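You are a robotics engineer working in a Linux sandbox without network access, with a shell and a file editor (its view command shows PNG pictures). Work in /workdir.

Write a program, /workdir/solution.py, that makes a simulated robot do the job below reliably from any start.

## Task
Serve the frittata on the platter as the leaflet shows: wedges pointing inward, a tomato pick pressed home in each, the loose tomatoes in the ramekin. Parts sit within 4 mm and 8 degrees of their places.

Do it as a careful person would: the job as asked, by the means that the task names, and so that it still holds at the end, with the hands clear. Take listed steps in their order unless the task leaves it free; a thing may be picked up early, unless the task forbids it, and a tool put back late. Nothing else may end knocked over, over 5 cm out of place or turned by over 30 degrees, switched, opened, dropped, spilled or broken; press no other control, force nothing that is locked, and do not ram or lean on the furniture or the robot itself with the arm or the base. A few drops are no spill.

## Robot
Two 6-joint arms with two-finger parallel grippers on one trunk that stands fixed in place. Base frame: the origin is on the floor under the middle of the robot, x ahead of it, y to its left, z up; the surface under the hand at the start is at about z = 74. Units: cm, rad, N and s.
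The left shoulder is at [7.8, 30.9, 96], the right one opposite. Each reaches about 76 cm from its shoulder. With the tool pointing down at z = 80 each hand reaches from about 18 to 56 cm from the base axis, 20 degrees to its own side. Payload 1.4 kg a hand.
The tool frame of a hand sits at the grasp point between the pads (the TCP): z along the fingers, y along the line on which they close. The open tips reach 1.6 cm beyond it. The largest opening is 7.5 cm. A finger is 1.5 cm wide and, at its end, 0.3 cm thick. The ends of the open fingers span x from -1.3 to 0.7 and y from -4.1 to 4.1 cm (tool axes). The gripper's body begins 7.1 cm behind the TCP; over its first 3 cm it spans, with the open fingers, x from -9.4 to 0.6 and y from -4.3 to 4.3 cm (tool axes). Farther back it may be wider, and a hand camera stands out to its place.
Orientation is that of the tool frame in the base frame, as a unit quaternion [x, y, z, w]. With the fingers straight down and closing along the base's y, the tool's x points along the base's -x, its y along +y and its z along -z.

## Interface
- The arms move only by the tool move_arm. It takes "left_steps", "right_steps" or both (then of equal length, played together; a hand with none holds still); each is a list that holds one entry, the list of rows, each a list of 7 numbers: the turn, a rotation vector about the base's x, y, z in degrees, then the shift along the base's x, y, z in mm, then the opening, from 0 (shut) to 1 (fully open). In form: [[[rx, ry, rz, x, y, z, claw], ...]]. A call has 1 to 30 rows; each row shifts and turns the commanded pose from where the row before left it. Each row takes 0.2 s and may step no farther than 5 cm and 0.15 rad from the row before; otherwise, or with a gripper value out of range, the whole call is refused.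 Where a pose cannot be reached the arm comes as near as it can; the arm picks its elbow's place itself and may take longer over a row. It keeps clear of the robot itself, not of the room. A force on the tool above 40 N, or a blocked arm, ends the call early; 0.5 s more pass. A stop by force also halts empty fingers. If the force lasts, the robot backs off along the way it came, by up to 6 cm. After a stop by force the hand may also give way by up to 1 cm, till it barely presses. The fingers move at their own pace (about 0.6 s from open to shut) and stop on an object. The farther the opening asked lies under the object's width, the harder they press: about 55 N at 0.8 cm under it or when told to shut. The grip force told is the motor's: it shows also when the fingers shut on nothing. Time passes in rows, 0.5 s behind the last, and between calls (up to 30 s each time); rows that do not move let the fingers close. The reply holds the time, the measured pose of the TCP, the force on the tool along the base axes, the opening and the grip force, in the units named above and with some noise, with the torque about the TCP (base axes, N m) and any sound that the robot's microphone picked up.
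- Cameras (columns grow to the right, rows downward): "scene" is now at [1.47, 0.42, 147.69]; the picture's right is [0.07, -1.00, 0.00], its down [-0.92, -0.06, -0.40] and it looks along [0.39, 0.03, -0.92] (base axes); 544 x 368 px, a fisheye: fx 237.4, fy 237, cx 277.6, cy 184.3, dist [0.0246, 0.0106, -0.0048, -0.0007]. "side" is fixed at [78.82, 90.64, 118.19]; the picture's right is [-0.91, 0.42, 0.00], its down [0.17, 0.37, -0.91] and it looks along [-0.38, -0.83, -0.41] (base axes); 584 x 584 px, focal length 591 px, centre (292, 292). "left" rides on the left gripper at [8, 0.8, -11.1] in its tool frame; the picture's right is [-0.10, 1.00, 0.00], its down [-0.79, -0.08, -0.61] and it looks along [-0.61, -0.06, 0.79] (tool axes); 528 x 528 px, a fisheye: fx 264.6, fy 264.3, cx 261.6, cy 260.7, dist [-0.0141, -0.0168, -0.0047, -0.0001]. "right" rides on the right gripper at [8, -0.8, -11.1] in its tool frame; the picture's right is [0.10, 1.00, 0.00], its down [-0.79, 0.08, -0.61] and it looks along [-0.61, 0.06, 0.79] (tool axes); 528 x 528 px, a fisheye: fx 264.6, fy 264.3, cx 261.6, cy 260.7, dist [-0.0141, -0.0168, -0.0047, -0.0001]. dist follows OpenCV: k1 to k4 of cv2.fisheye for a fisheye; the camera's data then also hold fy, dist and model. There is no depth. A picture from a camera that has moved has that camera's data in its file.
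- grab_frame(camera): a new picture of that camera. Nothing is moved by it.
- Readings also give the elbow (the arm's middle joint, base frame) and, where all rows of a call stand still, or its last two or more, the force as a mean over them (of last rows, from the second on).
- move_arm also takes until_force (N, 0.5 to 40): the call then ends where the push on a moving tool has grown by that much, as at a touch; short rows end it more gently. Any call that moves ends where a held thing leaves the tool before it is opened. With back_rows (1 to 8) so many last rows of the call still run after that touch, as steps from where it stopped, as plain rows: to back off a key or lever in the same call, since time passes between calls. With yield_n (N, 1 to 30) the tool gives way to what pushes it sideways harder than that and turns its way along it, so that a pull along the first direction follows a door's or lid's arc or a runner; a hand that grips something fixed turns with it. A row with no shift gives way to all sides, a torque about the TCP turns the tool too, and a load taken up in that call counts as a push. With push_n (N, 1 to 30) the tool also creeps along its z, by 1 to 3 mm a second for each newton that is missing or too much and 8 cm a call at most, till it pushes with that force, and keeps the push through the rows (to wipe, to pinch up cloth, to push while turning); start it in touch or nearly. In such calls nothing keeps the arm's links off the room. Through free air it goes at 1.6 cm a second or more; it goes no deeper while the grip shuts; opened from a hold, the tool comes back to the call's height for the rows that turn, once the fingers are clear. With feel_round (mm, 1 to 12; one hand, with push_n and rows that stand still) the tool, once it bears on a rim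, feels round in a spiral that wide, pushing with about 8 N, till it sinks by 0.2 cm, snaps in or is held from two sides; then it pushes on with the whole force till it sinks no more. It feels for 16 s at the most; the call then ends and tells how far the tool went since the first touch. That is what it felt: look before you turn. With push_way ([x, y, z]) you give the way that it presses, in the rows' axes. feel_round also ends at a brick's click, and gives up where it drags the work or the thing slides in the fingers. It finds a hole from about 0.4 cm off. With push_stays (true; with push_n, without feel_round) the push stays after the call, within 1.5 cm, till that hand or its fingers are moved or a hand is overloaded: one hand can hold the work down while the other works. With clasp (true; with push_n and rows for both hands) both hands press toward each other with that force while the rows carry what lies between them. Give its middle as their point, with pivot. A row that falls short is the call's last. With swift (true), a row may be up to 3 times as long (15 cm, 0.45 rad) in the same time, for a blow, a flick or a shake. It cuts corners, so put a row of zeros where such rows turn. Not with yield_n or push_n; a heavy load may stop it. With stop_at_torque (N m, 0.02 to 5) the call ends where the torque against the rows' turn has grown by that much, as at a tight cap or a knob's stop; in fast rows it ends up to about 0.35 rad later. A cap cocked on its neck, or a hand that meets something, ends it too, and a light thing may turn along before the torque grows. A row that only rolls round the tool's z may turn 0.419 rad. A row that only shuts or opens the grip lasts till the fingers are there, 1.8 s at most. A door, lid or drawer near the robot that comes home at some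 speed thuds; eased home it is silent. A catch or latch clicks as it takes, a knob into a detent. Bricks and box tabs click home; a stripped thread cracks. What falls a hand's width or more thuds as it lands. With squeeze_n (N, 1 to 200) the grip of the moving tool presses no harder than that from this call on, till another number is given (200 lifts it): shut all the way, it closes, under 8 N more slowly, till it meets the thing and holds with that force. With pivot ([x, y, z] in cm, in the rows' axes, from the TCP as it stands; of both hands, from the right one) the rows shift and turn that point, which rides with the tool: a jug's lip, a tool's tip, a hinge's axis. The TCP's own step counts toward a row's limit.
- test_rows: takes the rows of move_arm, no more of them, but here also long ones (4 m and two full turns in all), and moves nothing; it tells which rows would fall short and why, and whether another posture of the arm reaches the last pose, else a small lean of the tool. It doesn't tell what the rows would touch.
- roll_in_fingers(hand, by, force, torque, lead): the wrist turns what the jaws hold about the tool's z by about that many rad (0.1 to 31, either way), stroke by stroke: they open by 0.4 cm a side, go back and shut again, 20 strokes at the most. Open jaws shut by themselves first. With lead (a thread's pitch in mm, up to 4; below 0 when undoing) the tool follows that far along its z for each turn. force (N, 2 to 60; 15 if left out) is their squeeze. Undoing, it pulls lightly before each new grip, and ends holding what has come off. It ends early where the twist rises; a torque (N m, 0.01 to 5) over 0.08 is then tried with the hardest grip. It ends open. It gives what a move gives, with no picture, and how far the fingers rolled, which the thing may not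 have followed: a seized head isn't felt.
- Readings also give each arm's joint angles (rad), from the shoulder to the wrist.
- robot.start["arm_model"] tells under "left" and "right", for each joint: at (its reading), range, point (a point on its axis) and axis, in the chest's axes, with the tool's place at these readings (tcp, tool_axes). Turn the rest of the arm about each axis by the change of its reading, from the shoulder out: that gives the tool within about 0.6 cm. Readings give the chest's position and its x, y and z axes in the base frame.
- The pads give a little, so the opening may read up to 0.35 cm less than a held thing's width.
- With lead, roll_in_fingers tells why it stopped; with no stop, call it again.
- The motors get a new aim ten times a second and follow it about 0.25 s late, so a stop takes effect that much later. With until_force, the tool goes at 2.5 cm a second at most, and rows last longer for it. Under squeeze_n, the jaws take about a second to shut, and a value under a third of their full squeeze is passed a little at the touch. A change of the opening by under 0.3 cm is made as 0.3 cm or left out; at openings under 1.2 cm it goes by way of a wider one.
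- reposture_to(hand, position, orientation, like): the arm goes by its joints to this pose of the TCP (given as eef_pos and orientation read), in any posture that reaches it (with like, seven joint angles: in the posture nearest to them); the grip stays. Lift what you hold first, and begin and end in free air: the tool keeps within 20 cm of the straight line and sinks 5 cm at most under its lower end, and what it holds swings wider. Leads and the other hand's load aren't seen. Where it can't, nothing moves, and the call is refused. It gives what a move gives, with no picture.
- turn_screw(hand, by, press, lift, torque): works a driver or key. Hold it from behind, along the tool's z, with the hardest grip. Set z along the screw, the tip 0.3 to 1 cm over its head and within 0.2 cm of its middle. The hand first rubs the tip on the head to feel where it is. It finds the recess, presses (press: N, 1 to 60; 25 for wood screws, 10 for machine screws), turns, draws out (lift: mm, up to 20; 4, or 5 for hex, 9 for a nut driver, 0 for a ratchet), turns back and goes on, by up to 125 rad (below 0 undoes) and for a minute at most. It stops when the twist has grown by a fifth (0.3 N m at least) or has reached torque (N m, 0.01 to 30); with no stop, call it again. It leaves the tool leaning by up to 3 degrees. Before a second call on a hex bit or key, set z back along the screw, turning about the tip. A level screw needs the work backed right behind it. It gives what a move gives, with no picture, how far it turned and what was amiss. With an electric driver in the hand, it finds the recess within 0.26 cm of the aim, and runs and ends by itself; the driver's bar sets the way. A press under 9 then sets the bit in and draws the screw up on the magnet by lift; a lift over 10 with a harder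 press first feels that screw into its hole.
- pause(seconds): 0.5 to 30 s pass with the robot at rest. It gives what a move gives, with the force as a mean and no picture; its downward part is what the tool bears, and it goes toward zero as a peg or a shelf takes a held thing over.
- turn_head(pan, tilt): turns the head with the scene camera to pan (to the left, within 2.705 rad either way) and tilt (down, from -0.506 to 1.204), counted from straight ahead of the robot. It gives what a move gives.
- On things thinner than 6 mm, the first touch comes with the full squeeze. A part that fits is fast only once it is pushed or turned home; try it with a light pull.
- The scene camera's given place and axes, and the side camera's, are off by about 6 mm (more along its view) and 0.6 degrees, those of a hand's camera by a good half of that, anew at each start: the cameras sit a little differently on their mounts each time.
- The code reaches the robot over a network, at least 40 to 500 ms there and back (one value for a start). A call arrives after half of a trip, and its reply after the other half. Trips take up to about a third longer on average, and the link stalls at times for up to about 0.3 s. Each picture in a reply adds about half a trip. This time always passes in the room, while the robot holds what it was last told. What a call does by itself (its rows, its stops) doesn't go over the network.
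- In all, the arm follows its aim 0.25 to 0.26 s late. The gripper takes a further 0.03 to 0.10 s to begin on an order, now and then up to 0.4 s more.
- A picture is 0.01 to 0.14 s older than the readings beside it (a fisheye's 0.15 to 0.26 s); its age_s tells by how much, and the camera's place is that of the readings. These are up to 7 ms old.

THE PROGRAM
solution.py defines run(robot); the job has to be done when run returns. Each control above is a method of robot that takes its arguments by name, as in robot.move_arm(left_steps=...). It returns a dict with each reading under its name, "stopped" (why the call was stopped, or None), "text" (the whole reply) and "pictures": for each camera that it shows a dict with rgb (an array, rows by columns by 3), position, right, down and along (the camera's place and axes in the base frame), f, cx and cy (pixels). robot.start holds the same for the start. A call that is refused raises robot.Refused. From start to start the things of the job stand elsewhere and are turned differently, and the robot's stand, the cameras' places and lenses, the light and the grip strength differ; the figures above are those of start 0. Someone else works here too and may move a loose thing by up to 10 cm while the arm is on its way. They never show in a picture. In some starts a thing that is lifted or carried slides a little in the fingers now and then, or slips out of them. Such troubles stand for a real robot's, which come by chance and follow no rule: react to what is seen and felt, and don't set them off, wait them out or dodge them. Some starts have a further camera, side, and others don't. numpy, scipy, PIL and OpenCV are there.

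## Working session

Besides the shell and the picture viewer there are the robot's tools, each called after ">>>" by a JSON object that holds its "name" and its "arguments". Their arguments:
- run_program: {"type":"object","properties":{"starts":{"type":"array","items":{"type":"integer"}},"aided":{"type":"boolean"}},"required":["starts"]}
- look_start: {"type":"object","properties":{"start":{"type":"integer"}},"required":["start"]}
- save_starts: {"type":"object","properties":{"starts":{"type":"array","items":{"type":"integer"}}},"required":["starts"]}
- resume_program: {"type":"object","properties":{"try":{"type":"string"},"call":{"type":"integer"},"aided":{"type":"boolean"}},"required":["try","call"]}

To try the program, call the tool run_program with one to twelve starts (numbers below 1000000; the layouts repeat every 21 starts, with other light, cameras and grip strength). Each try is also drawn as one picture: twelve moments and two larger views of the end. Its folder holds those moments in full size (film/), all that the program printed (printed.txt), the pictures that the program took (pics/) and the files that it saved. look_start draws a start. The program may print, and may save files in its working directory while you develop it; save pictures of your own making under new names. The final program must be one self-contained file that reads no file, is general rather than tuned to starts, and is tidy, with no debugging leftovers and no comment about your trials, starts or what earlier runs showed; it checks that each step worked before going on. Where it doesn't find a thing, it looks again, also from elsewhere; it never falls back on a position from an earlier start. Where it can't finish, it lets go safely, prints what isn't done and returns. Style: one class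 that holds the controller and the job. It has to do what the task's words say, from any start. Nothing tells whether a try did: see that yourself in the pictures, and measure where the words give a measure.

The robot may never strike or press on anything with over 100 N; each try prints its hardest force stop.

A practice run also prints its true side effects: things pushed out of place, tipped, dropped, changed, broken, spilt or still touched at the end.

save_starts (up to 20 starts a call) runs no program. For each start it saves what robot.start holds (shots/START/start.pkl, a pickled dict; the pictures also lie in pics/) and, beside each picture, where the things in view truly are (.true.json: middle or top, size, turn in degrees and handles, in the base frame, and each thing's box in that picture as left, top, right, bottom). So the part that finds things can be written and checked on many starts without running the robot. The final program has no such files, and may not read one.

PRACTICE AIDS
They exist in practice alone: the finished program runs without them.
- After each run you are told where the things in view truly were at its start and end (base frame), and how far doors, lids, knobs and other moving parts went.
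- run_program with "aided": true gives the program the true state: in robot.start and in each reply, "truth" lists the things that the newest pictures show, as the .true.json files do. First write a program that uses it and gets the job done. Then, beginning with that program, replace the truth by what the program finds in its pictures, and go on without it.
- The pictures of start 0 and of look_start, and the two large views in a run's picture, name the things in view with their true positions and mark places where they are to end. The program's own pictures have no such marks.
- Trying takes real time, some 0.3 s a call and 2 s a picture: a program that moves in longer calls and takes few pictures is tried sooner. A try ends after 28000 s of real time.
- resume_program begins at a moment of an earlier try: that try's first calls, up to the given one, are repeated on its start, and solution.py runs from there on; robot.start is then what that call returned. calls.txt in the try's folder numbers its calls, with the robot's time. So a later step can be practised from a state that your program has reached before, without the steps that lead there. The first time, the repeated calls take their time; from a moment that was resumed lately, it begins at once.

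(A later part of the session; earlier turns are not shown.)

```bash
cd /workdir; cat src/c_room.py src/e_motion.py
```

```text
# ---------------------------------------------------------------- obstacles

TALL = 30.0
BODY_MIDDLE, BODY_HALF = np.array([0.0, 0.0, 80.0]), np.array([18.0, 46.5, 9.0])


def unknown_heights():
    """What is taken for granted before the survey: the room above the middle of the table is free."""
    return np.where((MAP[..., 0] > 72) | (MAP[..., 1] < -43.5), TALL, 8.0)


def strangeness(view, things):
    """For each pixel, from 0 to 1: how unlike wood its colour is, and the same with dark patches counted in."""
    yellow, red, light = np.moveaxis(view.colour - view.arm.table, -1, 0)
    coloured = np.max([-yellow / 0.14, -red / 0.07, (yellow - np.maximum(red, 0)) / 0.2, red / 0.35], 0)
    dark = cv2.morphologyEx(light, cv2.MORPH_BLACKHAT, np.ones((35, 35))) / 0.4
    known = np.zeros(light.shape, np.uint8)
    for part, frame in parts_of(things):
        cv2.fillPoly(known, [np.int32(project(view, apply(frame, outline(part, apply(inverse(frame), pos(view.eye)))[0])))], 1)
    return np.clip(2 * np.dstack([coloured, np.maximum(coloured, dark)]) - 1.3, 0, 1) * (1 - cv2.dilate(known, np.ones((5, 5))))[..., None]


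def map_heights(views, things):
    """The height of whatever else stands on the table: up to where many views see bare wood through it."""
    heights, left = np.zeros(MAP.shape[:2] + (2,)), np.ones(MAP.shape[:2], bool)
    for part, frame in parts_of(things):
        spots = (apply(frame, part.points) - MAP[0, 0])[:, 1::-1] / CELL
        left &= cv2.fillConvexPoly(np.zeros(left.shape), cv2.convexHull(np.int32(spots.round())), 1) == 0
    left = np.dstack([ndimage.binary_erosion(left, iterations=2, border_value=1)] * 2)
    blockers = parts_of(thing for thing in things if thing.kind in ("ramekin", "wedge"))
    images = [strangeness(view, things) for view in views]
    for level in np.r_[0.8:8:0.8, 9:TALL:2]:
        cells = left[..., 1].copy()
        points, covered, total, weights = MAP[cells] + level * UP, 0, 0, 1e-4
        for view, image in zip(views, images):
            pixels, seen = in_sight(view, points, blockers)
            weight = (seen / norm(points - pos(view.eye)))[:, None]
            total, weights = total + weight * sample(image, pixels), weights + weight
            covered += in_sight(view, points)[1][:, None]
        left[cells] &= np.where(covered > 1, total > 0.6 * weights, unknown_heights()[cells][:, None] > level)
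        left = ndimage.binary_opening(left, np.ones((2, 2, 1)))
        heights[left] = level + (0.8 if level < 8 else 2)
    # The robot's own body shows behind the map's near edge. What is merely dark and flat is a shadow.
    heights[:10] = heights[10]
    return np.where(heights[..., 1] > 3.5, heights[..., 1], heights[..., 0])


def distance_field(heights):
    """The distance to the nearest obstacle, up to 7 cm, in layers above the table."""
    flat = np.array([cv2.distanceTransform((heights <= z).astype(np.uint8), cv2.DIST_L2, 5) for z in np.arange(0, TALL, CELL)])
    flat = np.clip((flat - 1) * CELL, -CELL, 7)
    field = flat.copy()
    for i in range(1, int(7 / CELL)):
        field[i:] = np.minimum(field[i:], np.hypot(flat[:-i], (i - 0.5) * CELL))
    return np.moveaxis(field, 0, -1)


def room_around(scene, points, radii=0.0):
    """The distance from points or spheres to the mapped obstacles, the robot's body, the things and the table.

    The table's top is known best of all, so it counts as a little farther off than it is.
    """
    flat = points.reshape(-1, 3)
    room = ndimage.map_coordinates(scene.field, ((flat - MAP[0, 0]) / CELL).T, order=1, mode="nearest")
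    room = np.minimum(room, (np.abs(flat - BODY_MIDDLE) - BODY_HALF).max(1) - 1.5)
    low = np.flatnonzero(flat[:, 2] < TABLE + 13)
    for thing in scene.things:
        span = max(norm(part.middle) + part.size for part in thing.parts) + 4
        near = low[norm(flat[low] - pos(thing.pose)) < span]
        room[near] = np.minimum(room[near], distance_to(thing, flat[near]))
    return np.minimum(room.reshape(points.shape[:-1]) - radii, np.maximum(2 * (points[..., 2] - radii - TABLE) + 0.1, -1))


def clearance(scene, arm, q, gap, load=None):
    """For each posture, the least room around the hand, the links and the points of a load, given in the tool's frame.

    The other arm counts as parked.
    """
    tools, (links, radii) = tool_pose(arm, q), link_spheres(arm, q)
    points, radii = [hand_points(tools, gap), links], np.r_[HAND[:, 3], radii]
    if load is not None:
        points, radii = points + [apply(tools, load)], np.r_[radii, np.zeros(len(load))]
    return np.minimum(room_around(scene, np.concatenate(points, -2), radii).min(-1), apart(arm_spheres(arm, q), arm.rival) - 6.5)


def apart(spheres, other_spheres):
    (mine, my_radii), (theirs, their_radii) = spheres, other_spheres
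    return (norm(mine[..., :, None, :] - theirs[..., None, :, :]) - my_radii[:, None] - their_radii).min((-1, -2))


# ---------------------------------------------------------------- the controller and the job

HOME = {"left": pose(DOWNWARD, [28, 37, 97]), "right": pose(DOWNWARD, [28, -33, 97])}
# Postures of the survey: the TCP's place, then yaw, bank and tilt in degrees.
SURVEY = {
    "right": [(33, -33, 100, 15, -10, 35), (40, -9, 90, 15, 40, 45), (44, 2, 89, -25, -5, 40), (33, -22, 88, -40, 0, 0),
              (57, -27, 89, 0, -10, 30), (59, -31, 89, 5, -5, 20), (55, -11, 88, 75, 10, 40), (33, 1, 89, 70, -10, 15),
              (48, -33, 91, 70, -10, -25), (48, -22, 87, 110, 0, -20), (33, -34, 88, 50, -10, -15)],
    "left": [(37, 46, 92, 10, 5, 10), (42, 8, 88, 0, -15, 45), (42, 9, 89, 65, 0, -20), (38, 18, 87, 40, 0, -25),
             (57, 20, 90, -20, -35, 30), (54, 40, 98, 0, -5, 25), (49, 42, 93, -25, -20, 30), (30, 46, 92, 0, -30, 35),
             (41, 22, 89, -75, 40, 45), (54, 40, 90, -80, 15, -25), (48, -1, 95, -90, 20, 10)],
}
ORDER = ("ramekin", "tomato", "wedge", "pick")
PATIENCE = 14
MOST_STEPS = 120
GENTLY, LIGHTLY, FIRMLY, NO_LIMIT = 3, 4, 21, 200
CARRYING_SQUEEZE = {"wedge": 14, "ramekin": FIRMLY}
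# An order to close farther than this counts as one to shut, with the full squeeze.
LEAST_GAP = 0.2


def survey_postures(arm, shift):
    """The postures of the survey, shifted by a vector; one that is out of reach is drawn nearer."""
    for row in SURVEY[arm.name]:
        places = row[:3] + shift - np.outer(range(8), polar(heading(row[:3] - arm.base)))
        q = joint_angles(arm, pose(tool_rotation(*deg(row[3:])), places))
        yield q[np.argmax(joint_room(arm, q) > 0)]


class FrittataServer:
    """Drives both arms and does the job. A step that goes wrong raises RuntimeError and is tried anew."""

    def __init__(self, robot):
        self.robot, self.reply = robot, robot.start
        self.left, self.right = self.arms = [read_arm(robot.start, hand) for hand in HANDS]
        for arm in self.arms:
            arm.command = read_angles(arm, self.read_pose(arm))
            arm.seat = inverse(self.read_pose(arm)) @ camera_pose(robot.start["pictures"][arm.name])
            arm.rival = arm_spheres(self.other(arm), joint_angles(self.other(arm), HOME[self.other(arm).name]))
            arm.midlines, arm.amends = [0.0], np.zeros((6, 3))
            arm.way, arm.claw, arm.load, arm.held, arm.grip = np.zeros(6), 1.0, None, None, 0.0
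            arm.lag, arm.lag_doubt = np.r_[LAG_MEAN.ravel(), np.zeros(6)], np.diag(np.r_[LAG_SPREAD ** 2, np.diag(OFFSET_DOUBT)])
        self.take(robot.start)
        self.scene = Record(things=[], field=distance_field(unknown_heights()), lane=None)
        self.platter, self.lost = None, []
        self.troubled, self.checked, self.failures, self.searches = False, False, Counter(), Counter()

    # ------------------------------------------------------------ readings and commands

    def read_pose(self, arm):
        return pose(Rotation.from_quat(self.reply[arm.name + "_orientation"]).as_matrix(), self.reply[arm.name + "_eef_pos"])

    def take(self, reply):
        self.reply = reply
        for arm in self.arms:
            arm.reading = read_angles(arm, self.read_pose(arm))
            arm.gap, arm.squeeze = reply[arm.name + "_finger_gap"], reply[arm.name + "_gripper_force"]

    def other(self, arm):
        return self.right if arm is self.left else self.left

    def send(self, arms, commands, **options):
        """Plays a list of commanded joint angles for each arm; tells whether all of it ran."""
        paths = [np.clip([arm.command, *path], np.maximum(arm.low, [-9, -9, 0.05, -9, -9, -9]) + 0.005,
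                         arm.high - 0.005) for arm, path in zip(arms, commands)]
        coarse, times = [tool_pose(arm, path) for arm, path in zip(arms, paths)], [0]
        for i in range(len(paths[0]) - 1):
            twists = np.array([twist_to(poses[i], poses[i + 1]) for poses in coarse])
            count = int(max(norm(twists[:, :3]).max() / 0.125, norm(twists[:, 3:]).max() / 4)) + 1
            times += list(i + np.arange(1, count + 1) / count)
        paths = [np.stack([np.interp(times, np.arange(len(path)), joint) for joint in path.T], -1) for path in paths]
        for first in range(0, len(times) - 1, 30):
            rows = {}
            for arm, path in zip(arms, paths):
                poses = tool_pose(arm, np.vstack([arm.command, path[first + 1:first + 31]]))
                rows[arm.name + "_steps"] = [[np.r_[np.degrees(step[:3]), 10 * step[3:], arm.claw].tolist()
                                              for step in map(twist_to, poses, poses[1:])]]
            self.take(self.robot.move_arm(**rows, **options))
            short = re.search(r"out of reach.*?row (\d+)", self.reply["text"])
            for arm, path in zip(arms, paths):
                arm.command = path[first:first + 31][int(short[1]) if short else -1]
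                arm.lag_doubt[24:, 24:] += 25 * OFFSET_DOUBT * bool(short)
            if self.reply["stopped"]:
                self.take_stop()
            if self.reply["stopped"] or short:
                return False
        return True

    def take_stop(self):
        """After a stop the robot counts its rows from where the hands are."""
        for arm in self.arms:
            arm.command, arm.lag[24:] = arm.reading, 0
            arm.lag_doubt[24:], arm.lag_doubt[:, 24:] = 0, 0
            arm.lag_doubt[24:, 24:] = OFFSET_DOUBT
            slipped = "(%s hand): the held thing left" % arm.name in self.reply["stopped"]
            if arm.load and slipped and (arm.squeeze < 0.5 or abs(arm.gap - arm.grip) > 0.35):
                self.lose_load(arm)

    def follow(self, arms, paths, touching=False, **options):
        """Leads the arms through true joint angles, with commands that allow for their flaws and their friction.

        At the end the joints are eased, or else the next jolt would make them slip on.
        """
        commands, ways = [], []
        for arm, path in zip(arms, paths):
            at, way, steps = true_angles(arm), np.zeros(6), []
            for goal in path:
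                moving = (np.abs(goal - at) > 0.002) | (way * (goal - at) > 0)
                way, at = np.where(moving, np.sign(goal - at), way), np.where(moving, goal, at)
                reading, flank = at, np.where(way, way, arm.way)
                for _ in range(2):
                    reading = reading + at - true_angles(arm, reading, flank)
                steps.append(command_for(arm, reading, np.where(way, way, REST_DRIVE * flank)))
            commands.append(steps + steps[-1:] * 3 + [command_for(arm, reading, REST_DRIVE * flank)])
            ways.append(way)
        arrived = self.send(arms, commands, **options)
        for arm, way, steps in zip(arms, ways, commands):
            arm.way = np.where(way, way, arm.way)
            if arrived and not touching and way.any():
                self.learn_lag(arm, steps[-2], way)
        if not arrived:
            raise RuntimeError(self.reply["stopped"] or "a pose was out of reach")

    @staticmethod
    def learn_lag(arm, command, way):
        """A Kalman step on how far the joints that moved trail their command."""
        terms = lag_terms(arm, arm.reading, way)[way != 0]
        surprise = (command - arm.reading)[way != 0] * 1e3 - terms @ arm.lag
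        arm.lag_doubt[24:, 24:] += np.diag([0.02] * 3 + [0.3] * 3)
        spread = terms @ arm.lag_doubt @ terms.T + 6 * np.eye(len(terms))
        if surprise @ np.linalg.solve(spread, surprise) > 60:
            # The hand may have met something; if large steps keep ending so, the commanded pose is not what it was taken for.
            arm.lag_doubt[24:, 24:] += 4 * OFFSET_DOUBT * way.all()
            return
        gain = arm.lag_doubt @ terms.T @ np.linalg.inv(spread)
        arm.lag += gain @ surprise
        arm.lag_doubt -= gain @ terms @ arm.lag_doubt

    def fingers(self, arm, gap, squeeze=NO_LIMIT):
        arm.claw = min(gap / FULL_GAP, 1.0)
        for _ in range(1 if gap else 2):
            self.send([arm], [[arm.command]], squeeze_n=squeeze)

    def close_on(self, arm, width, margin):
        """Closes the fingers by position until they press lightly, or are nearer than this width by the margin.

        A mere limit on the squeeze can be passed at the touch, by enough to dent a tomato. The fingers go by whole
        millimetres, counted from where they were last shut, and press on hard if they end half a millimetre
        short of the order; so the order lies almost that much over the millimetre that is meant.
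        """
        aim = width - 0.03
        while True:
            self.fingers(arm, max(round(aim, 1), LEAST_GAP) + 0.045)
            aim = min(aim, arm.gap) - max(0.04 * width, 0.09)
            if arm.squeeze > 1.1 or aim < width - margin:
                return
            # Their least step would squash a tomato, so they take a new run for the next millimetre.
            self.fingers(arm, arm.gap + 0.5)

    def relax(self, arms):
        """Takes the push out of arms that were sent farther than they got."""
        self.send(arms, [[command_for(arm, arm.reading, REST_DRIVE * arm.way)] * 2 for arm in arms])

    # ------------------------------------------------------------ moves

    def swing(self, arm, *stations):
        """Goes through postures by the joints. What a picture told of the hand's own place holds only nearby."""
        if np.abs(stations[-1] - arm.reading).max() > 0.4:
            arm.slack = np.zeros(6)
        path, pace = [true_angles(arm)], 0.06 if arm.load else 0.09
        for station in stations:
            start = path[-1]
            path += [start + t * (station - start) for t in eased(int(4 + np.abs(station - start).max() / pace))]
        self.follow([arm], [path[1:]])

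    def line(self, arm, goal, pace=1.2, **options):
        """Leads the tool straight to a pose."""
        start = true_pose(arm)
        twist = twist_to(start, goal)
        count = int(max(6, 2 + norm(twist[3:]) / pace, 2 + norm(twist[:3]) / 0.06))
        self.follow([arm], [joint_angles(arm, np.array([nudged(start, t * twist) for t in eased(count)]))], **options)

    def settle(self, arm, goal, tolerance=0.12, point=PAD, tries=4, **options):
        """Brings a point of the tool to where it is in this pose, with less heed to its height."""
        for _ in range(tries):
            q = true_angles(arm)
            lack = norm((apply(goal, point) - apply(tool_pose(arm, q), point)) * [1, 1, 0.5])
            step = trim(arm, q, goal, point)
            if lack < tolerance or not step.any():
                return
            if lack > 0.6:
                self.line(arm, goal, **options)
            else:
                self.follow([arm], [q + np.outer(eased(6), step)], **options)

    def descend(self, arm, goal, height=1.6):
        self.settle(arm, backed(goal, height), 0.2, tries=2)
        self.settle(arm, goal)

    def rise(self, arm):
        self.line(arm, raised(arm, true_pose(arm), HOVER), touching=True)

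    def hover(self, arm, goal):
        self.travel(arm, joint_angles(arm, raised(arm, goal, HOVER)))

    def travel(self, arm, goal, meeting=False):
        """Goes to a posture by a way that keeps clear of everything; the other arm makes way."""
        start, other = true_angles(arm), self.other(arm)
        stations = plan_way(self.scene, arm, start, goal, arm.gap if arm.load else arm.claw * FULL_GAP)
        between = apart(arm_spheres(arm, postures(start, stations)), arm_spheres(other, true_angles(other)))
        if not meeting and (between.min() < min(7, between[0] - 0.5) or between[-1] < 10):
            self.park(other)
        self.swing(arm, *stations)

    def park(self, arm):
        if norm(pos(true_pose(arm)) - pos(HOME[arm.name])) > 3:
            self.travel(arm, joint_angles(arm, HOME[arm.name]), meeting=True)
```

```bash
cd /workdir; cat src/f_look.py src/g_handle.py
```

```text
    # ------------------------------------------------------------ looking

    def all(self, *kinds, home=None):
        return [thing for thing in self.scene.things if thing.kind in kinds and home in (None, thing.home)]

    def look(self, arm):
        view = make_view(self.robot.grab_frame(camera=arm.name)["pictures"][arm.name], arm, self.other(arm))
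        arm.reading = view.reading
        return view

    def survey(self):
        """Looks over the whole table, finds the things, maps all else and calibrates the arms."""
        views, things = [], self.scene.things
        for arm in self.arms:
            if things:
                self.park(arm)
            arm.claw = 1.0
            self.swing(arm, joint_angles(arm, HOME[arm.name]))
        for shift in (0, 3, -3)[:1 if things else 3]:
            for arm in self.arms:
                for q in survey_postures(arm, np.array([-abs(shift), shift, abs(shift)])):
                    self.swing(arm, q)
                    views.append(self.look(arm))
                self.swing(arm, joint_angles(arm, HOME[arm.name]))
                arm.table = table_colour([view for view in views if view.arm is arm])
            things[:] = still_there(views, things, self.arms)
            make_out(views, things, self.arms)
            if not any(missing(things, kind) for kind in COUNTS):
                break
        for arm in self.arms:
            arm.flaw_mean, arm.flaw_hold = arm.flaws, 1e6 * np.diag(FLAW_SPREAD ** -2)
        if not self.all("platter"):
            raise RuntimeError("the platter was not found")
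        self.platter, self.lost = self.all("platter")[0], []
        align_ribs(views, self.platter, but(things, self.platter))
        self.scene.field = distance_field(map_heights(views, things))
        return views

    def lose(self, thing):
        self.scene.things = but(self.scene.things, thing)
        self.lost.append(thing)

    def lose_load(self, arm):
        arm.load.pose = true_pose(arm) @ arm.held
        self.lost.append(arm.load)
        arm.load = None

    def seek(self, thing):
        """Looks for a lost thing around its last place, and then over the whole table."""
        point, views = np.r_[thing.pose[:2, 3], TABLE + 1], []
        arm = min(self.arms, key=lambda arm: norm(point - arm.base))
        area = (norm(MAP - point) < 25) & (self.scene.field[..., 0] > 0)
        wanted, arm.claw = {thing.kind, "pick" if pierced(thing) else thing.kind}, 1.0
        for count in range(5 if thing.kind != "platter" else 0):
            self.travel(arm, viewpoint(self.scene, arm, point, views, distances=(8, 12) if count < 3 else (14, 18)))
            views.append(self.look(arm))
            for found in find_things(views, self.scene.things, area) if count in (2, 4) else []:
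                found.tries = thing.tries
                self.scene.things.append(found)
                wanted.discard(found.kind)
            if not wanted:
                return
        self.survey()

    def move_platter(self, frame):
        for thing in [thing for thing in self.scene.things if rides(self.platter, thing)]:
            thing.pose = frame @ inverse(self.platter.pose) @ thing.pose
        self.platter.pose = frame

    def observe(self, arm, focus=(), loose=(), reach=30, felt=False):
        """Takes a picture where the hand is, and fits what it holds, the things in focus and the hand's own place to it."""
        view = self.look(arm)
        if arm.load:
            arm.load.pose = view.tool @ arm.held
        self.refit([view], focus, loose, [arm.load] if arm.load else [], reach, felt)
        arm.slack = view.slack
        if arm.load:
            self.refit_load(arm, view)
        return view

    def refit_load(self, arm, view):
        """Fits what the hand holds anew, since it may have slid in the fingers."""
        load = arm.load
        load.pose = view.tool @ arm.held
        pin_depth(tie(load, 0.08, 0.08, 0.15, 0.15), view)
        if load.kind == "pick":
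            # Its outline tells too little of its lean toward the camera.
            load.hold[:3, :3] += np.outer(view.tool[:3, 1], view.tool[:3, 1]) / 0.004 ** 2
        adjust([view], [load], (6, 3, 1.5), self.scene.things, reach=16)
        share = load.shown / len(outline(load.parts[0], UP * 99)[0])
        if share > 0.4 and load.match > 0.6:
            arm.held = inverse(view.tool) @ load.pose
            if share > 0.52 and load.kind != "ramekin":
                arm.midlines.append(off_midline(load, arm.held))
        arm.held = centred(arm, load, arm.held)
        load.pose = view.tool @ arm.held

    def refit(self, views, focus=(), loose=(), others=(), reach=30, felt=False):
        """Fits the things in focus anew, of which the loose ones may be a little off; those around them are landmarks.

        A thing in focus that is not found counts as lost, unless the fingers have just felt it.
        """
        things, leeway = self.scene.things, 0.03 * len(views) ** 2
        near = [thing for thing in things if among(thing, focus) or any(
            norm(pos(thing.pose) - pos(view.tool)) < 14 + 1.5 * thing.parts[0].size for view in views)]
        before = [thing.pose for thing in near]

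        def tied(thing):
            hold_still(thing, among(thing, loose), leeway)
            return pin_depth(thing, views[0]) if felt and among(thing, focus) and held_by_sides(thing, views[0].tool) else thing

        for thing in loose:
            adjust(views, [tied(thing)], (5, 2.5), [*others, *but(things, thing)], reach)
        adjust(views, [tied(thing) for thing in near], (4, 2, 1.2), [*others, *but(things, *near)],
               arms=[arm for arm in self.arms if any(view.arm is arm for view in views)])
        kept = focus if len(views) > 1 else loose
        if among(self.platter, kept):
            align_ribs(views, self.platter, [*others, *but(things, self.platter)])
        after, gone = [thing.pose for thing in near], [thing for thing in focus if vanished(thing, things) and not felt]
        for thing, frame in zip(near, before):
            thing.pose = frame
        for thing in gone:
            if reach < 30 or not among(thing, loose):
                return self.refit(views, focus, [*but(loose, thing), thing], others)
            self.lose(thing)
            raise RuntimeError("the %s is not where it was" % thing.kind)
        for thing, frame in sorted(zip(near, after), key=lambda pair: pair[0] is not self.platter):
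            if among(thing, kept) and among(thing, focus) and clearly_seen(thing):
                if thing is self.platter:
                    self.move_platter(frame)
                thing.pose = frame

    def inspect(self, arm, thing, count=2):
        """Looks down on a thing from several sides and fits it anew; on the platter also all that is served there."""
        views = []
        for _ in range(count):
            self.travel(arm, viewpoint(self.scene, arm, pos(thing.pose), views))
            views.append(self.look(arm))
        served = [self.platter, *self.all("ramekin", "wedge", home=True)]
        self.refit(views, [thing, *served] if rim_gap(thing, pos(self.platter.pose)) < 0 else [thing], [thing])
        if thing.kind in ("wedge", "ramekin") and thing.match < 0.78:
            # One end of it may have come to rest on something.
            tipped = thing.pose @ placed(about(1, deg([22, 10])), HEEL, HEEL) if thing.kind == "wedge" else [shifted(thing.pose, 0.4 * UP)]
            rival = fitted(views, thing.kind, tipped, but(self.scene.things, thing))
            if rival.match > thing.match + 0.1:
                thing.pose, thing.match = rival.pose, rival.match
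        if not clearly_seen(thing):
            self.lose(thing)
            raise RuntimeError("the %s is not seen clearly" % thing.kind)
        thing.inspected = True

    def sight_pick(self, arm):
        """Fits the pick in a hand to the pictures of both hands, at whatever angle it is."""
        views, rivals = [self.look(arm), self.look(self.other(arm))], []
        for angle in tip_angle(arm.held), *deg([25, 45, 65, 90, 115]):
            remount(views)
            pick = make_thing("pick", views[0].tool @ pose(about(1, angle - tip_angle(arm.held)) @ rot(arm.held), pos(arm.held)))
            adjust(views, [tie(pick, 0.3, 0.3, 0.3, 0.3)], (5, 3, 1.5, 1.2), reach=10, arms=self.arms)
            rivals.append(Record(score=pick.shown * pick.match, held=inverse(views[0].tool) @ pick.pose, slack=views[1].slack))
        best = max(rivals, key=lambda rival: rival.score)
        if best.score < 20:
            raise RuntimeError("the pick is not seen in the hand")
        arm.held, self.other(arm).slack = best.held, best.slack

    # ------------------------------------------------------------ handling things

    def take_up(self, grasp):
        """Looks at the thing from above its grasp, goes down, grips it and lifts it; tells whether it did.

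        A flat look tells too little of the distance, so for such a grasp the thing is inspected first and planned for anew.
        """
        arm, thing, planned = grasp.arm, grasp.thing, grasp.thing.pose
        if not thing.inspected and unit(pos(backed(grasp.tool, HOVER) @ arm.seat) - pos(planned))[2] < 0.6:
            self.inspect(arm, thing)
            return False
        arm.claw, thing.tries = grasp.gap / FULL_GAP, thing.tries + 1
        self.hover(arm, grasp.tool)
        if thing.kind != "wedge":
            # Shutting the fingers sets the mark from which close_on counts.
            self.fingers(arm, 0)
            self.fingers(arm, grasp.gap)
        self.observe(arm, [thing], [] if thing.inspected else [thing])
        if has_shifted(thing, planned):
            self.inspect(arm, thing)
            raise RuntimeError("the %s has shifted" % thing.kind)
        if not self.grip(grasp, shifted(grasp.tool, pos(thing.pose) - pos(planned))):
            self.fingers(arm, grasp.gap)
            self.rise(arm)
            self.lose(thing)
            raise RuntimeError("the grip on the %s failed" % thing.kind)
        if thing.kind == "ramekin":
            thing.pose = squared(thing, true_pose(arm))
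        self.observe(arm, [thing], [thing], 12, felt=True)
        arm.load, arm.held, arm.grip = thing, centred(arm, thing, inverse(true_pose(arm)) @ thing.pose), arm.gap
        self.scene.things, thing.origin, thing.home, thing.inspected = but(self.scene.things, thing), thing.pose, False, False
        self.rise(arm)
        return True

    def grip(self, grasp, tool):
        """Goes down to this pose, or onto the table if that is just below, and closes the fingers; tells whether they hold the thing."""
        arm, kind = grasp.arm, grasp.thing.kind
        self.descend(arm, tool)
        if hand_points(tool, grasp.gap)[:, 2].min() < TABLE + 0.2:
            self.line(arm, shifted(tool, -0.4 * UP), touching=True)
        if norm(pos(true_pose(arm)) - pos(tool)) > 0.7:
            return False
        margin = 0.2 + 0.2 * grasp.width
        if kind == "wedge":
            self.fingers(arm, 0, LIGHTLY)
        else:
            self.close_on(arm, grasp.width, margin)
        if arm.squeeze < 1.1 or abs(arm.gap - grasp.width) > margin:
            return False
        least = 0.9 * arm.gap - 0.15
        if kind in CARRYING_SQUEEZE:
            # Under a limit on the squeeze, the fingers keep up the grip even if the thing shifts in them.
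            self.fingers(arm, 0, CARRYING_SQUEEZE[kind])
        return arm.gap > least

    def choose_release(self, arm, places):
        arm.load.pose = true_pose(arm) @ arm.held
        release = plan_release(self.scene, arm, places())
        if release is None:
            raise RuntimeError("the %s cannot be set down as it is held" % arm.load.kind)
        return release

    def set_down(self, arm, places, focus=()):
        """Sets what the hand holds on the best of the places, which a function lists, and looks where it came to lie."""
        thing = arm.load
        for _ in range(3):
            release = self.choose_release(arm, places)
            if norm(twist_to(true_pose(arm), raised(arm, release.frame @ inverse(arm.held), HOVER)) * [6, 6, 6, 1, 1, 1]) < 2:
                break
            self.hover(arm, release.frame @ inverse(arm.held))
            self.observe(arm, focus)
        local = inverse(self.platter.pose) @ release.frame

        def goal(height):
            return raised(arm, self.platter.pose @ local @ inverse(arm.held), height)

        self.line(arm, goal(1.5))
        if focus:
            self.observe(arm, focus)
        self.settle(arm, goal(0.6), 0.15, pos(arm.held), 2)
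        self.line(arm, goal(-0.1), touching=True)
        self.settle(arm, goal(-0.1), 0.15, pos(arm.held), 3, touching=True)
        self.let_go(arm, release.gap)
        thing.pose = self.platter.pose @ local
        thing.pose = shifted(thing.pose, -fall(thing) * UP)
        if topples(thing):
            self.lose(thing)
        elif among(self.platter, focus):
            self.inspect(arm, thing)
        else:
            self.observe(arm, [*focus, thing], [thing], 12)

    def let_go(self, arm, gap):
        arm.load.pose = true_pose(arm) @ arm.held
        self.scene.things.append(arm.load)
        arm.load = None
        self.fingers(arm, gap)
        self.rise(arm)

    def lay_aside(self, arm, user):
        """Lays what the hand holds where it is handy for the arm that is to use it and no lost thing can be, or else where it was."""
        arm.load.pose, arm.load.tries = true_pose(arm) @ arm.held, arm.load.tries - 1
        spare = spare_places(self.scene, arm, user, arm.load, 30)
        for thing in self.lost:
            spare.costs += 200 * (norm(pos(spare.frames) - pos(thing.pose)) < thing.parts[0].size + 15)
        frames, costs = np.vstack([spare.frames, [arm.load.origin]]), np.r_[spare.costs, 150]
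        self.set_down(arm, lambda: choice(np.vstack([frames, shifted(frames, 0.5 * UP)]), np.r_[costs, costs + 10]))

    def shove(self, arm, push):
        thing = push.thing
        if not thing.inspected:
            return self.inspect(arm, thing)
        arm.claw, thing.tries = 0.0, thing.tries + 1
        self.hover(arm, push.start)
        self.observe(arm, [thing])
        self.descend(arm, push.start)
        self.line(arm, push.end, 0.4, touching=True)
        self.line(arm, shifted(true_pose(arm), 0.8 * unit(pos(push.start) - pos(push.end)) + 0.5 * UP), touching=True)
        self.rise(arm)
        thing.pose = push.after
        self.lose(thing)

    def slide_platter(self, goal):
        """Pinches the rim and draws the platter to a place."""
        way, planned = (goal - pos(self.platter.pose)) * [1, 1, 0], pos(self.platter.pose)
        pinches = [pinch for pinch in (plan_slide(self.scene, arm, self.platter, way) for arm in self.arms) if pinch]
        if not pinches:
            raise RuntimeError("the platter's rim cannot be reached")
        pinch = min(pinches, key=lambda pinch: pinch.cost)
        arm, pinch.arm.claw = pinch.arm, RIM_GAP / FULL_GAP
        self.hover(arm, pinch.tool)
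        self.observe(arm, [self.platter], [self.platter])
        if norm(pos(self.platter.pose) - planned) > 1:
            raise RuntimeError("the platter has shifted")
        self.descend(arm, shifted(pinch.tool, pos(self.platter.pose) - planned - 0.15 * UP))
        self.fingers(arm, 0, 30)
        start, frame, gone = true_pose(arm), self.platter.pose, 0.0
        try:
            for _ in range(int(norm(way) / 2.5) + 4):
                # Steps are added to the command, so that the soft joints keep the load that they have taken up.
                step = joint_angles(arm, shifted(start, min(gone + 2.5, norm(way)) * unit(way) - 0.2 * UP)) - true_angles(arm)
                if not 0.15 < arm.gap < 1.4 or not self.send([arm], [arm.command + np.outer(steady(10), step)]):
                    raise RuntimeError("the hand is not on the rim")
                gone = (apply(true_pose(arm), FINGERTIP) - apply(start, FINGERTIP)) @ unit(way)
                self.move_platter(shifted(frame, gone * unit(way)))
                if gone > norm(way) - 0.4:
                    break
        finally:
            self.relax([arm])
            self.fingers(arm, RIM_GAP)
            self.rise(arm)
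            self.observe(arm, [self.platter], [self.platter])

    def pivot(self, arm):
        """While one hand holds a pick lightly by its tomato, a fingertip of the other swings its stick downward."""
        helper = self.other(arm)
        tool, rotation = plan_pivot(self.scene, arm, helper)
        self.park(helper)
        self.travel(arm, joint_angles(arm, tool))

        def pegs(angles, backs):
            return joint_angles(helper, peg_poses(true_pose(arm), arm.held, rotation, angles, backs))

        helper.claw, aim = 0.0, TIP_ANGLE
        self.travel(helper, pegs(tip_angle(arm.held) + deg(30), 7)[0], meeting=True)
        self.sight_pick(arm)
        if tip_angle(arm.held) > MOST_TIP_ANGLE or norm(pos(arm.held) - PAD) > 0.85:
            raise RuntimeError("the pick cannot be turned as it is held")
        for _ in range(3):
            side = np.sign(tip_angle(arm.held) - TIP_ANGLE)
            first, last = tip_angle(arm.held) + side * deg(32), aim + side * deg(6)
            self.swing(helper, pegs(first, 2.5)[0])
            self.follow([helper], [np.vstack([pegs(first, [1.6, 0.8, 0.2]), pegs(first + eased(16) * (last - first), 0)])], touching=True)
            self.follow([helper], [pegs(last + side * deg(14), [0, 0, 1, 2.5, 4.5, 6, 7])], touching=True)
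            self.fingers(arm, 0, FIRMLY)
            self.sight_pick(arm)
            if abs(tip_angle(arm.held) - TIP_ANGLE) < deg(10):
                return self.park(helper)
            aim -= np.clip(tip_angle(arm.held) - TIP_ANGLE, -0.25, 0.25)
            self.fingers(arm, 0, GENTLY)
        raise RuntimeError("the pick does not turn in the fingers")

    def press_home(self, arm):
        """Pushes down at the tip of the held pick, harder and harder, until it is heard to snap in.

        The joints give way as far as the push loads them. The robot may stop the hand for that, but the push has acted by then.
        """
        rest, give = arm.command, jacobian(arm, arm.reading, apply(arm.held, PICK_TIP))[:3].T @ -UP / STIFFNESS
        for force in range(5, 36, 5):
            self.send([arm], [arm.command + np.outer([0.25, 0.5, 0.75, 1, 1, 1], rest + force * give - arm.command)])
            snapped = "snap" in self.reply["text"]
            if snapped or not arm.load:
                break
        self.relax([arm])
        if not snapped:
            raise RuntimeError("the pick did not go home")

    def enter_hole(self, arm, wedge):
        """Lowers the tip of the held pick into the hole.

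        Where it stalls, it is tried a little nearer and farther. The hole's funnel draws the wedge toward
        a tip that is off, which tells where to aim.
        """
        def goal(height):
            upright = turn_between(rot(true_pose(arm)) @ arm.held[:3, 2], UP) @ rot(true_pose(arm))
            return placed(upright, pos(arm.held), apply(wedge.pose, PICK_SEAT) + height * UP + aim + offset * polar(heading(upright[:, 2])))

        aim = np.zeros(3)
        for offset in (0, -0.2, 0.3, -0.5, 0.6, -0.2, 0.2):
            hole = apply(wedge.pose, HOLE)
            self.line(arm, goal(2.8), touching=True)
            self.observe(arm, [wedge], [wedge])
            aim = np.clip(aim + bool(offset) * (hole - apply(wedge.pose, HOLE)) * [1, 1, 0], -0.4, 0.4)
            self.settle(arm, goal(2.5), 0.1, apply(arm.held, PICK_TIP))
            self.line(arm, goal(0.7), 0.4, touching=True)
            if apply(true_pose(arm), pos(arm.held))[2] < apply(wedge.pose, PICK_SEAT)[2] + 1.3:
                return self.line(arm, goal(-0.1), touching=True)
            self.line(arm, shifted(true_pose(arm), 1.5 * UP), touching=True)
        raise RuntimeError("the pick missed the hole")

    def pierce(self, arm, wedge):
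        """Leads the held pick into the hole of a wedge and presses it home."""
        release = self.choose_release(arm, lambda: pick_places(wedge, arm.held))
        self.hover(arm, shifted(release.frame @ inverse(arm.held), 1.5 * UP))
        self.observe(arm, [wedge], [wedge])
        self.enter_hole(arm, wedge)
        self.press_home(arm)
        wedge.pose = shifted(wedge.pose, (apply(true_pose(arm), pos(arm.held)) - apply(wedge.pose, PICK_SEAT)) * [1, 1, 0])
        arm.load, wedge.parts, wedge.home, wedge.tries = None, PIERCED_WEDGE, False, 0
        self.true_up(arm, wedge)
        self.fingers(arm, release.gap)
        self.rise(arm)
        self.inspect(arm, wedge)

    def true_up(self, arm, wedge):
        """Piercing draws a wedge a little aside; the hand lifts it by its pick just clear of the floor and centres it in its slot."""
        self.observe(arm, [wedge], [wedge], 12, felt=True)
        held, lack = inverse(true_pose(arm)) @ wedge.pose, twist_to(wedge.pose, nearest_slot(self.platter, wedge)) * [0, 0, 1, 1, 1, 0]
        if norm(lack * [0, 0, 2, 1, 1, 0]) > 0.15:
            goal = shifted(nudged(wedge.pose, lack), 0.2 * UP) @ inverse(held)
            self.line(arm, goal, touching=True)
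            self.settle(arm, goal, 0.08, pos(held), touching=True)
            wedge.pose = nudged(wedge.pose, twist_to(wedge.pose, true_pose(arm) @ held) * [0, 0, 1, 1, 1, 0])
```

```bash
cd /workdir; cat src/h_job.py src/z_run.py; cat dev/k24.py
```

```text
    # ------------------------------------------------------------ the job

    def best_grasp(self, arms, things, places, limit):
        """A good grasp by one of the arms on one of the things, the first ones first; `places` tells where a thing is to go."""
        options = []
        for arm in arms:
            for thing in things:
                grasp = plan_grasp(self.scene, arm, thing, places(arm, thing), limit)
                if grasp:
                    grasp.cost += 1.5 * thing.tries
                    options.append(grasp)
                    if grasp.cost < 1.5:
                        break
            if any(grasp.cost < 3 for grasp in options):
                break
        return min(options, key=lambda grasp: grasp.cost, default=None)

    def fetch(self, arms, kind, places):
        """Takes up a thing of this kind and returns the arm that holds it; where none can be taken as it lies, makes one handier."""
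        things = sorted(self.all(kind, home=False), key=lambda thing: norm(pos(thing.pose) - pos(self.platter.pose)))
        things = self.strays(kind)[:1] or things
        grasp = self.best_grasp(arms, [thing for thing in things if not on_its_side(thing)], lambda arm, thing: places, 7)
        if grasp is None:
            self.make_handy(arms[0], things)
        return grasp.arm if grasp and self.take_up(grasp) else None

    def make_handy(self, user, things):
        """Moves one of the things to a free place near the arm that is to use it, or else gives one a push."""
        for wedge in filter(on_its_side, things):
            self.find_hole(user, wedge)
        grasp = self.best_grasp([user, self.other(user)], things, lambda arm, thing: spare_places(self.scene, arm, user, thing), 20)
        for thing in things:
            if thing.kind in SHOVES and (grasp is None or grasp.cost > 14 + 3 * thing.tries):
                push = plan_shove(self.scene, user, thing)
                if push:
                    return self.shove(user, push)
        if grasp is None:
            self.lose(things[0])
            raise RuntimeError("no %s can be reached" % things[0].kind)
        if self.take_up(grasp):
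            self.lay_aside(grasp.arm, user)

    def find_hole(self, arm, wedge):
        """Looks at both faces of a wedge on its side, and turns its model so that the face with the hole is its top."""
        flips, views = pose(about(0, FLIPS), np.zeros(3)), []
        for face in wedge.pose @ flips:
            self.travel(arm, viewpoint(self.scene, arm, apply(face, HOLE), (), unit(face[:3, 2] + 0.6 * UP), (4, 7)))
            views.append(self.look(arm))
        self.refit(views, [wedge], [wedge])
        evidence = [hole_evidence(views, face, but(self.scene.things, wedge)) for face in wedge.pose @ flips]
        wedge.pose, wedge.hole_seen = wedge.pose @ flips[np.argmax(evidence)], np.ptp(evidence) > 0.2 and max(evidence) >= 0

    def clear(self, things):
        """Lays one of these things aside; tells whether there was any."""
        for thing in things:
            if thing.tries < 4:
                thing.tries += 1
                self.make_handy(self.left if thing.kind == "wedge" else self.right, [thing])
                return True
        return False

    def bring_platter(self, goal):
        """Takes one step toward having the platter at a place."""
        lane = np.linspace(pos(self.platter.pose), goal, 12)
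        beside = [thing for thing in self.all(*ORDER) if not rides(self.platter, thing)]
        if not self.clear(thing for thing in beside if in_the_way(thing, lane)):
            self.slide_platter(goal)
            for thing in beside:
                if rim_gap(thing, lane) < 0.3:
                    self.lose(thing)

    def strays(self, *kinds):
        """The things of these kinds that lie on or against the platter, but not in their place."""
        return [thing for thing in self.all(*kinds, home=False) if rim_gap(thing, pos(self.platter.pose)) < 0.3]

    def serve(self, kind):
        ahead, aside, _ = pos(self.platter.pose) - self.scene.lane[-1]
        if not -4 < ahead < 2.5 or abs(aside) > 3.5:
            self.bring_platter(self.scene.lane[-1])
        elif not self.clear(self.strays(*ORDER[ORDER.index(kind) + 1:])):
            getattr(self, "serve_" + kind)()

    def serve_ramekin(self):
        if self.fetch([self.right], "ramekin", ramekin_places(self.platter)):
            self.set_down(self.right, lambda: ramekin_places(self.platter), [self.platter])

    def serve_tomato(self):
        ramekin = self.all("ramekin", home=True)[0]
        if self.fetch([self.right], "tomato", None):
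            self.set_down(self.right, lambda: tomato_places(self.right, self.platter, ramekin, self.all("tomato")), [ramekin])

    def serve_wedge(self):
        """Fills the slot in which a wedge lies amiss, or else the farthest empty one."""
        spots, strays = pos(slots(self.platter)), self.strays("wedge")[:1]
        costs = norm(spots - pos(strays[0].pose)) if strays else -norm(spots - self.left.base)
        for wedge in but(self.all("wedge"), *strays):
            costs[distance_to(wedge, spots) < 2.2] = np.inf
        if np.isinf(costs.min()):
            return self.make_handy(self.left, strays)
        k = [costs.argmin()]
        arm = self.fetch(self.arms, "wedge", choice(slots(self.platter)[k]))
        if arm:
            wedge = arm.load
            self.set_down(arm, lambda: choice(shifted(slots(self.platter)[k], arm.amends[k])), [self.platter])
            # An arm tends to miss a slot by the same little way each time.
            lack = (pos(slots(self.platter)[k]) - pos(wedge.pose)) * [1, 1, 0]
            arm.amends[k] = np.clip(arm.amends[k] + 0.6 * lack, -0.3, 0.3) * (norm(lack) < 0.6)

    def bare_wedges(self):
        return [wedge for wedge in self.all("wedge", home=True) if not pierced(wedge)]

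    def serve_pick(self):
        arm = self.right
        wedge = max(self.bare_wedges(), key=lambda wedge: norm(pos(wedge.pose) - arm.base))
        if self.fetch([arm], "pick", None):
            self.pivot(arm)
            self.pierce(arm, wedge)

    def take_stock(self):
        """Marks what is in its place."""
        for pick, wedge in itertools.product(self.all("pick"), self.all("wedge")):
            if norm(pos(pick.pose) - apply(wedge.pose, PICK_SEAT)) < 0.3:
                self.scene.things, wedge.parts = but(self.scene.things, pick), PIERCED_WEDGE
        for kind in ORDER:
            for thing in self.all(kind):
                thing.home = in_place(self.scene.things, self.platter, thing)

    def search(self, kind):
        self.searches[kind] += 1
        self.survey()

    def check(self):
        self.inspect(self.right, self.platter, 3)
        self.checked = True

    def next_step(self):
        """The name of the first thing that is still to be done and has not failed too often, and the method for it."""
        self.take_stock()
        ready = {"ramekin": True, "tomato": self.all("ramekin", home=True), "wedge": True, "pick": self.bare_wedges()}
        for kind in ORDER:
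            if ready[kind] and self.failures[kind] < PATIENCE:
                if self.all(kind, home=False):
                    return kind, lambda: self.serve(kind)
                if missing(self.scene.things, kind) and self.searches[kind] < 2:
                    return kind, lambda: self.search(kind)
        return (None, None) if self.checked or self.failures["check"] >= PATIENCE else ("check", self.check)

    def recover(self):
        """Frees the hands after a step went wrong, and looks for whatever got lost."""
        for arm in self.arms:
            if arm.load and (arm.gap < 0.4 * arm.grip or arm.squeeze < 0.5):
                self.lose_load(arm)
            if not arm.load and arm.squeeze > 0.5:
                self.fingers(arm, max(arm.gap + 1.4, 3.6))
            if clearance(self.scene, arm, true_angles(arm)[None], arm.gap, load_points(arm))[0] < 1.5:
                self.rise(arm)
        for arm in self.arms:
            if arm.load:
                self.lay_aside(arm, arm)
        while self.lost:
            if missing(self.scene.things, self.lost[0].kind):
                self.seek(self.lost[0])
            del self.lost[:1]

    def step(self):
        """Does the next step; tells whether there was one."""
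        name = "recovery"
        try:
            if self.failures[name] < PATIENCE and (self.troubled or self.lost):
                self.recover()
            self.troubled = False
            name, action = (None, None) if any(arm.load for arm in self.arms) else self.next_step()
            if name:
                self.checked = False
                action()
        except (RuntimeError, ValueError, self.robot.Refused) as trouble:
            print("trying again:", trouble)
            self.failures[name] += 1
            self.troubled = True
        return name is not None

    def begin(self):
        self.survey()
        self.scene.lane = np.linspace(pos(self.platter.pose), workplace(self.scene, self.arms, self.platter), 12)

    def withdraw(self, arm):
        """Lowers and lets go of whatever the hand still holds, and takes the hand away."""
        try:
            if arm.load:
                height = apply(true_pose(arm), load_points(arm))[:, 2].min() - TABLE
                self.line(arm, shifted(true_pose(arm), -height * UP), touching=True)
                self.let_go(arm, arm.gap + 1.5)
            self.park(arm)
        except (RuntimeError, self.robot.Refused) as trouble:
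            print("the %s hand is not clear: %s" % (arm.name, trouble))

    def report(self):
        served = Counter(thing.kind for thing in self.all(*ORDER, home=True))
        served["pick"] = sum(map(pierced, self.scene.things))
        undone = ["%s (%d of %d)" % (kind, COUNTS[kind] - served[kind], COUNTS[kind]) for kind in ORDER if served[kind] < COUNTS[kind]]
        print("not in place: " + ", ".join(undone) if undone else "the frittata is served")

    def do_job(self):
        try:
            self.begin()
            for _ in range(MOST_STEPS):
                if not self.step():
                    break
        except (RuntimeError, self.robot.Refused) as trouble:
            print("giving up:", trouble)
        for arm in self.arms:
            self.withdraw(arm)
        self.report()


def run(robot):
    FrittataServer(robot).do_job()
from off import *
import lib
def getobs(f):
    st,hand,pic,T=pickle.load(open(f,'rb'))
    arms=st['arms']; arm=[a for a in arms if a.name==hand][0]; other=[a for a in arms if a is not arm][0]
    for t in st['things']: t.parts=lib.PIERCED_WEDGE if pierced(t) else lib.SHAPES[t.kind]
    if arm.load: arm.load.parts=lib.PIERCED_WEDGE if pierced(arm.load) else lib.SHAPES[arm.load.kind]
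    return st,arm,make_view(pic,arm,other),T
if __name__=='__main__':
  for n in (1126,1137,1147):
    st,arm,v,T=getobs('../runs/073_start20/obs/%04d.pkl'%n)
    print(n,'q',np.degrees(v.reading),'way',v.way,'loads',v.loads,'lim',np.degrees(arm.low),np.degrees(arm.high))
    near=[t for t in st['things'] if norm(pos(t.pose)-pos(v.tool))<14+1.5*t.parts[0].size]
    lib.JOINT_SLACK=0.02
    adjust([v],[hold_still(t,False,0.03) for t in near],(6,4,2,1.2),but(st['things'],*near),reach=30,arms=[arm])
    print(v.slack*1e3,[(t.kind,round(t.match,2),t.due) for t in near if t.due]); print(arm.flaws*1e3)
```

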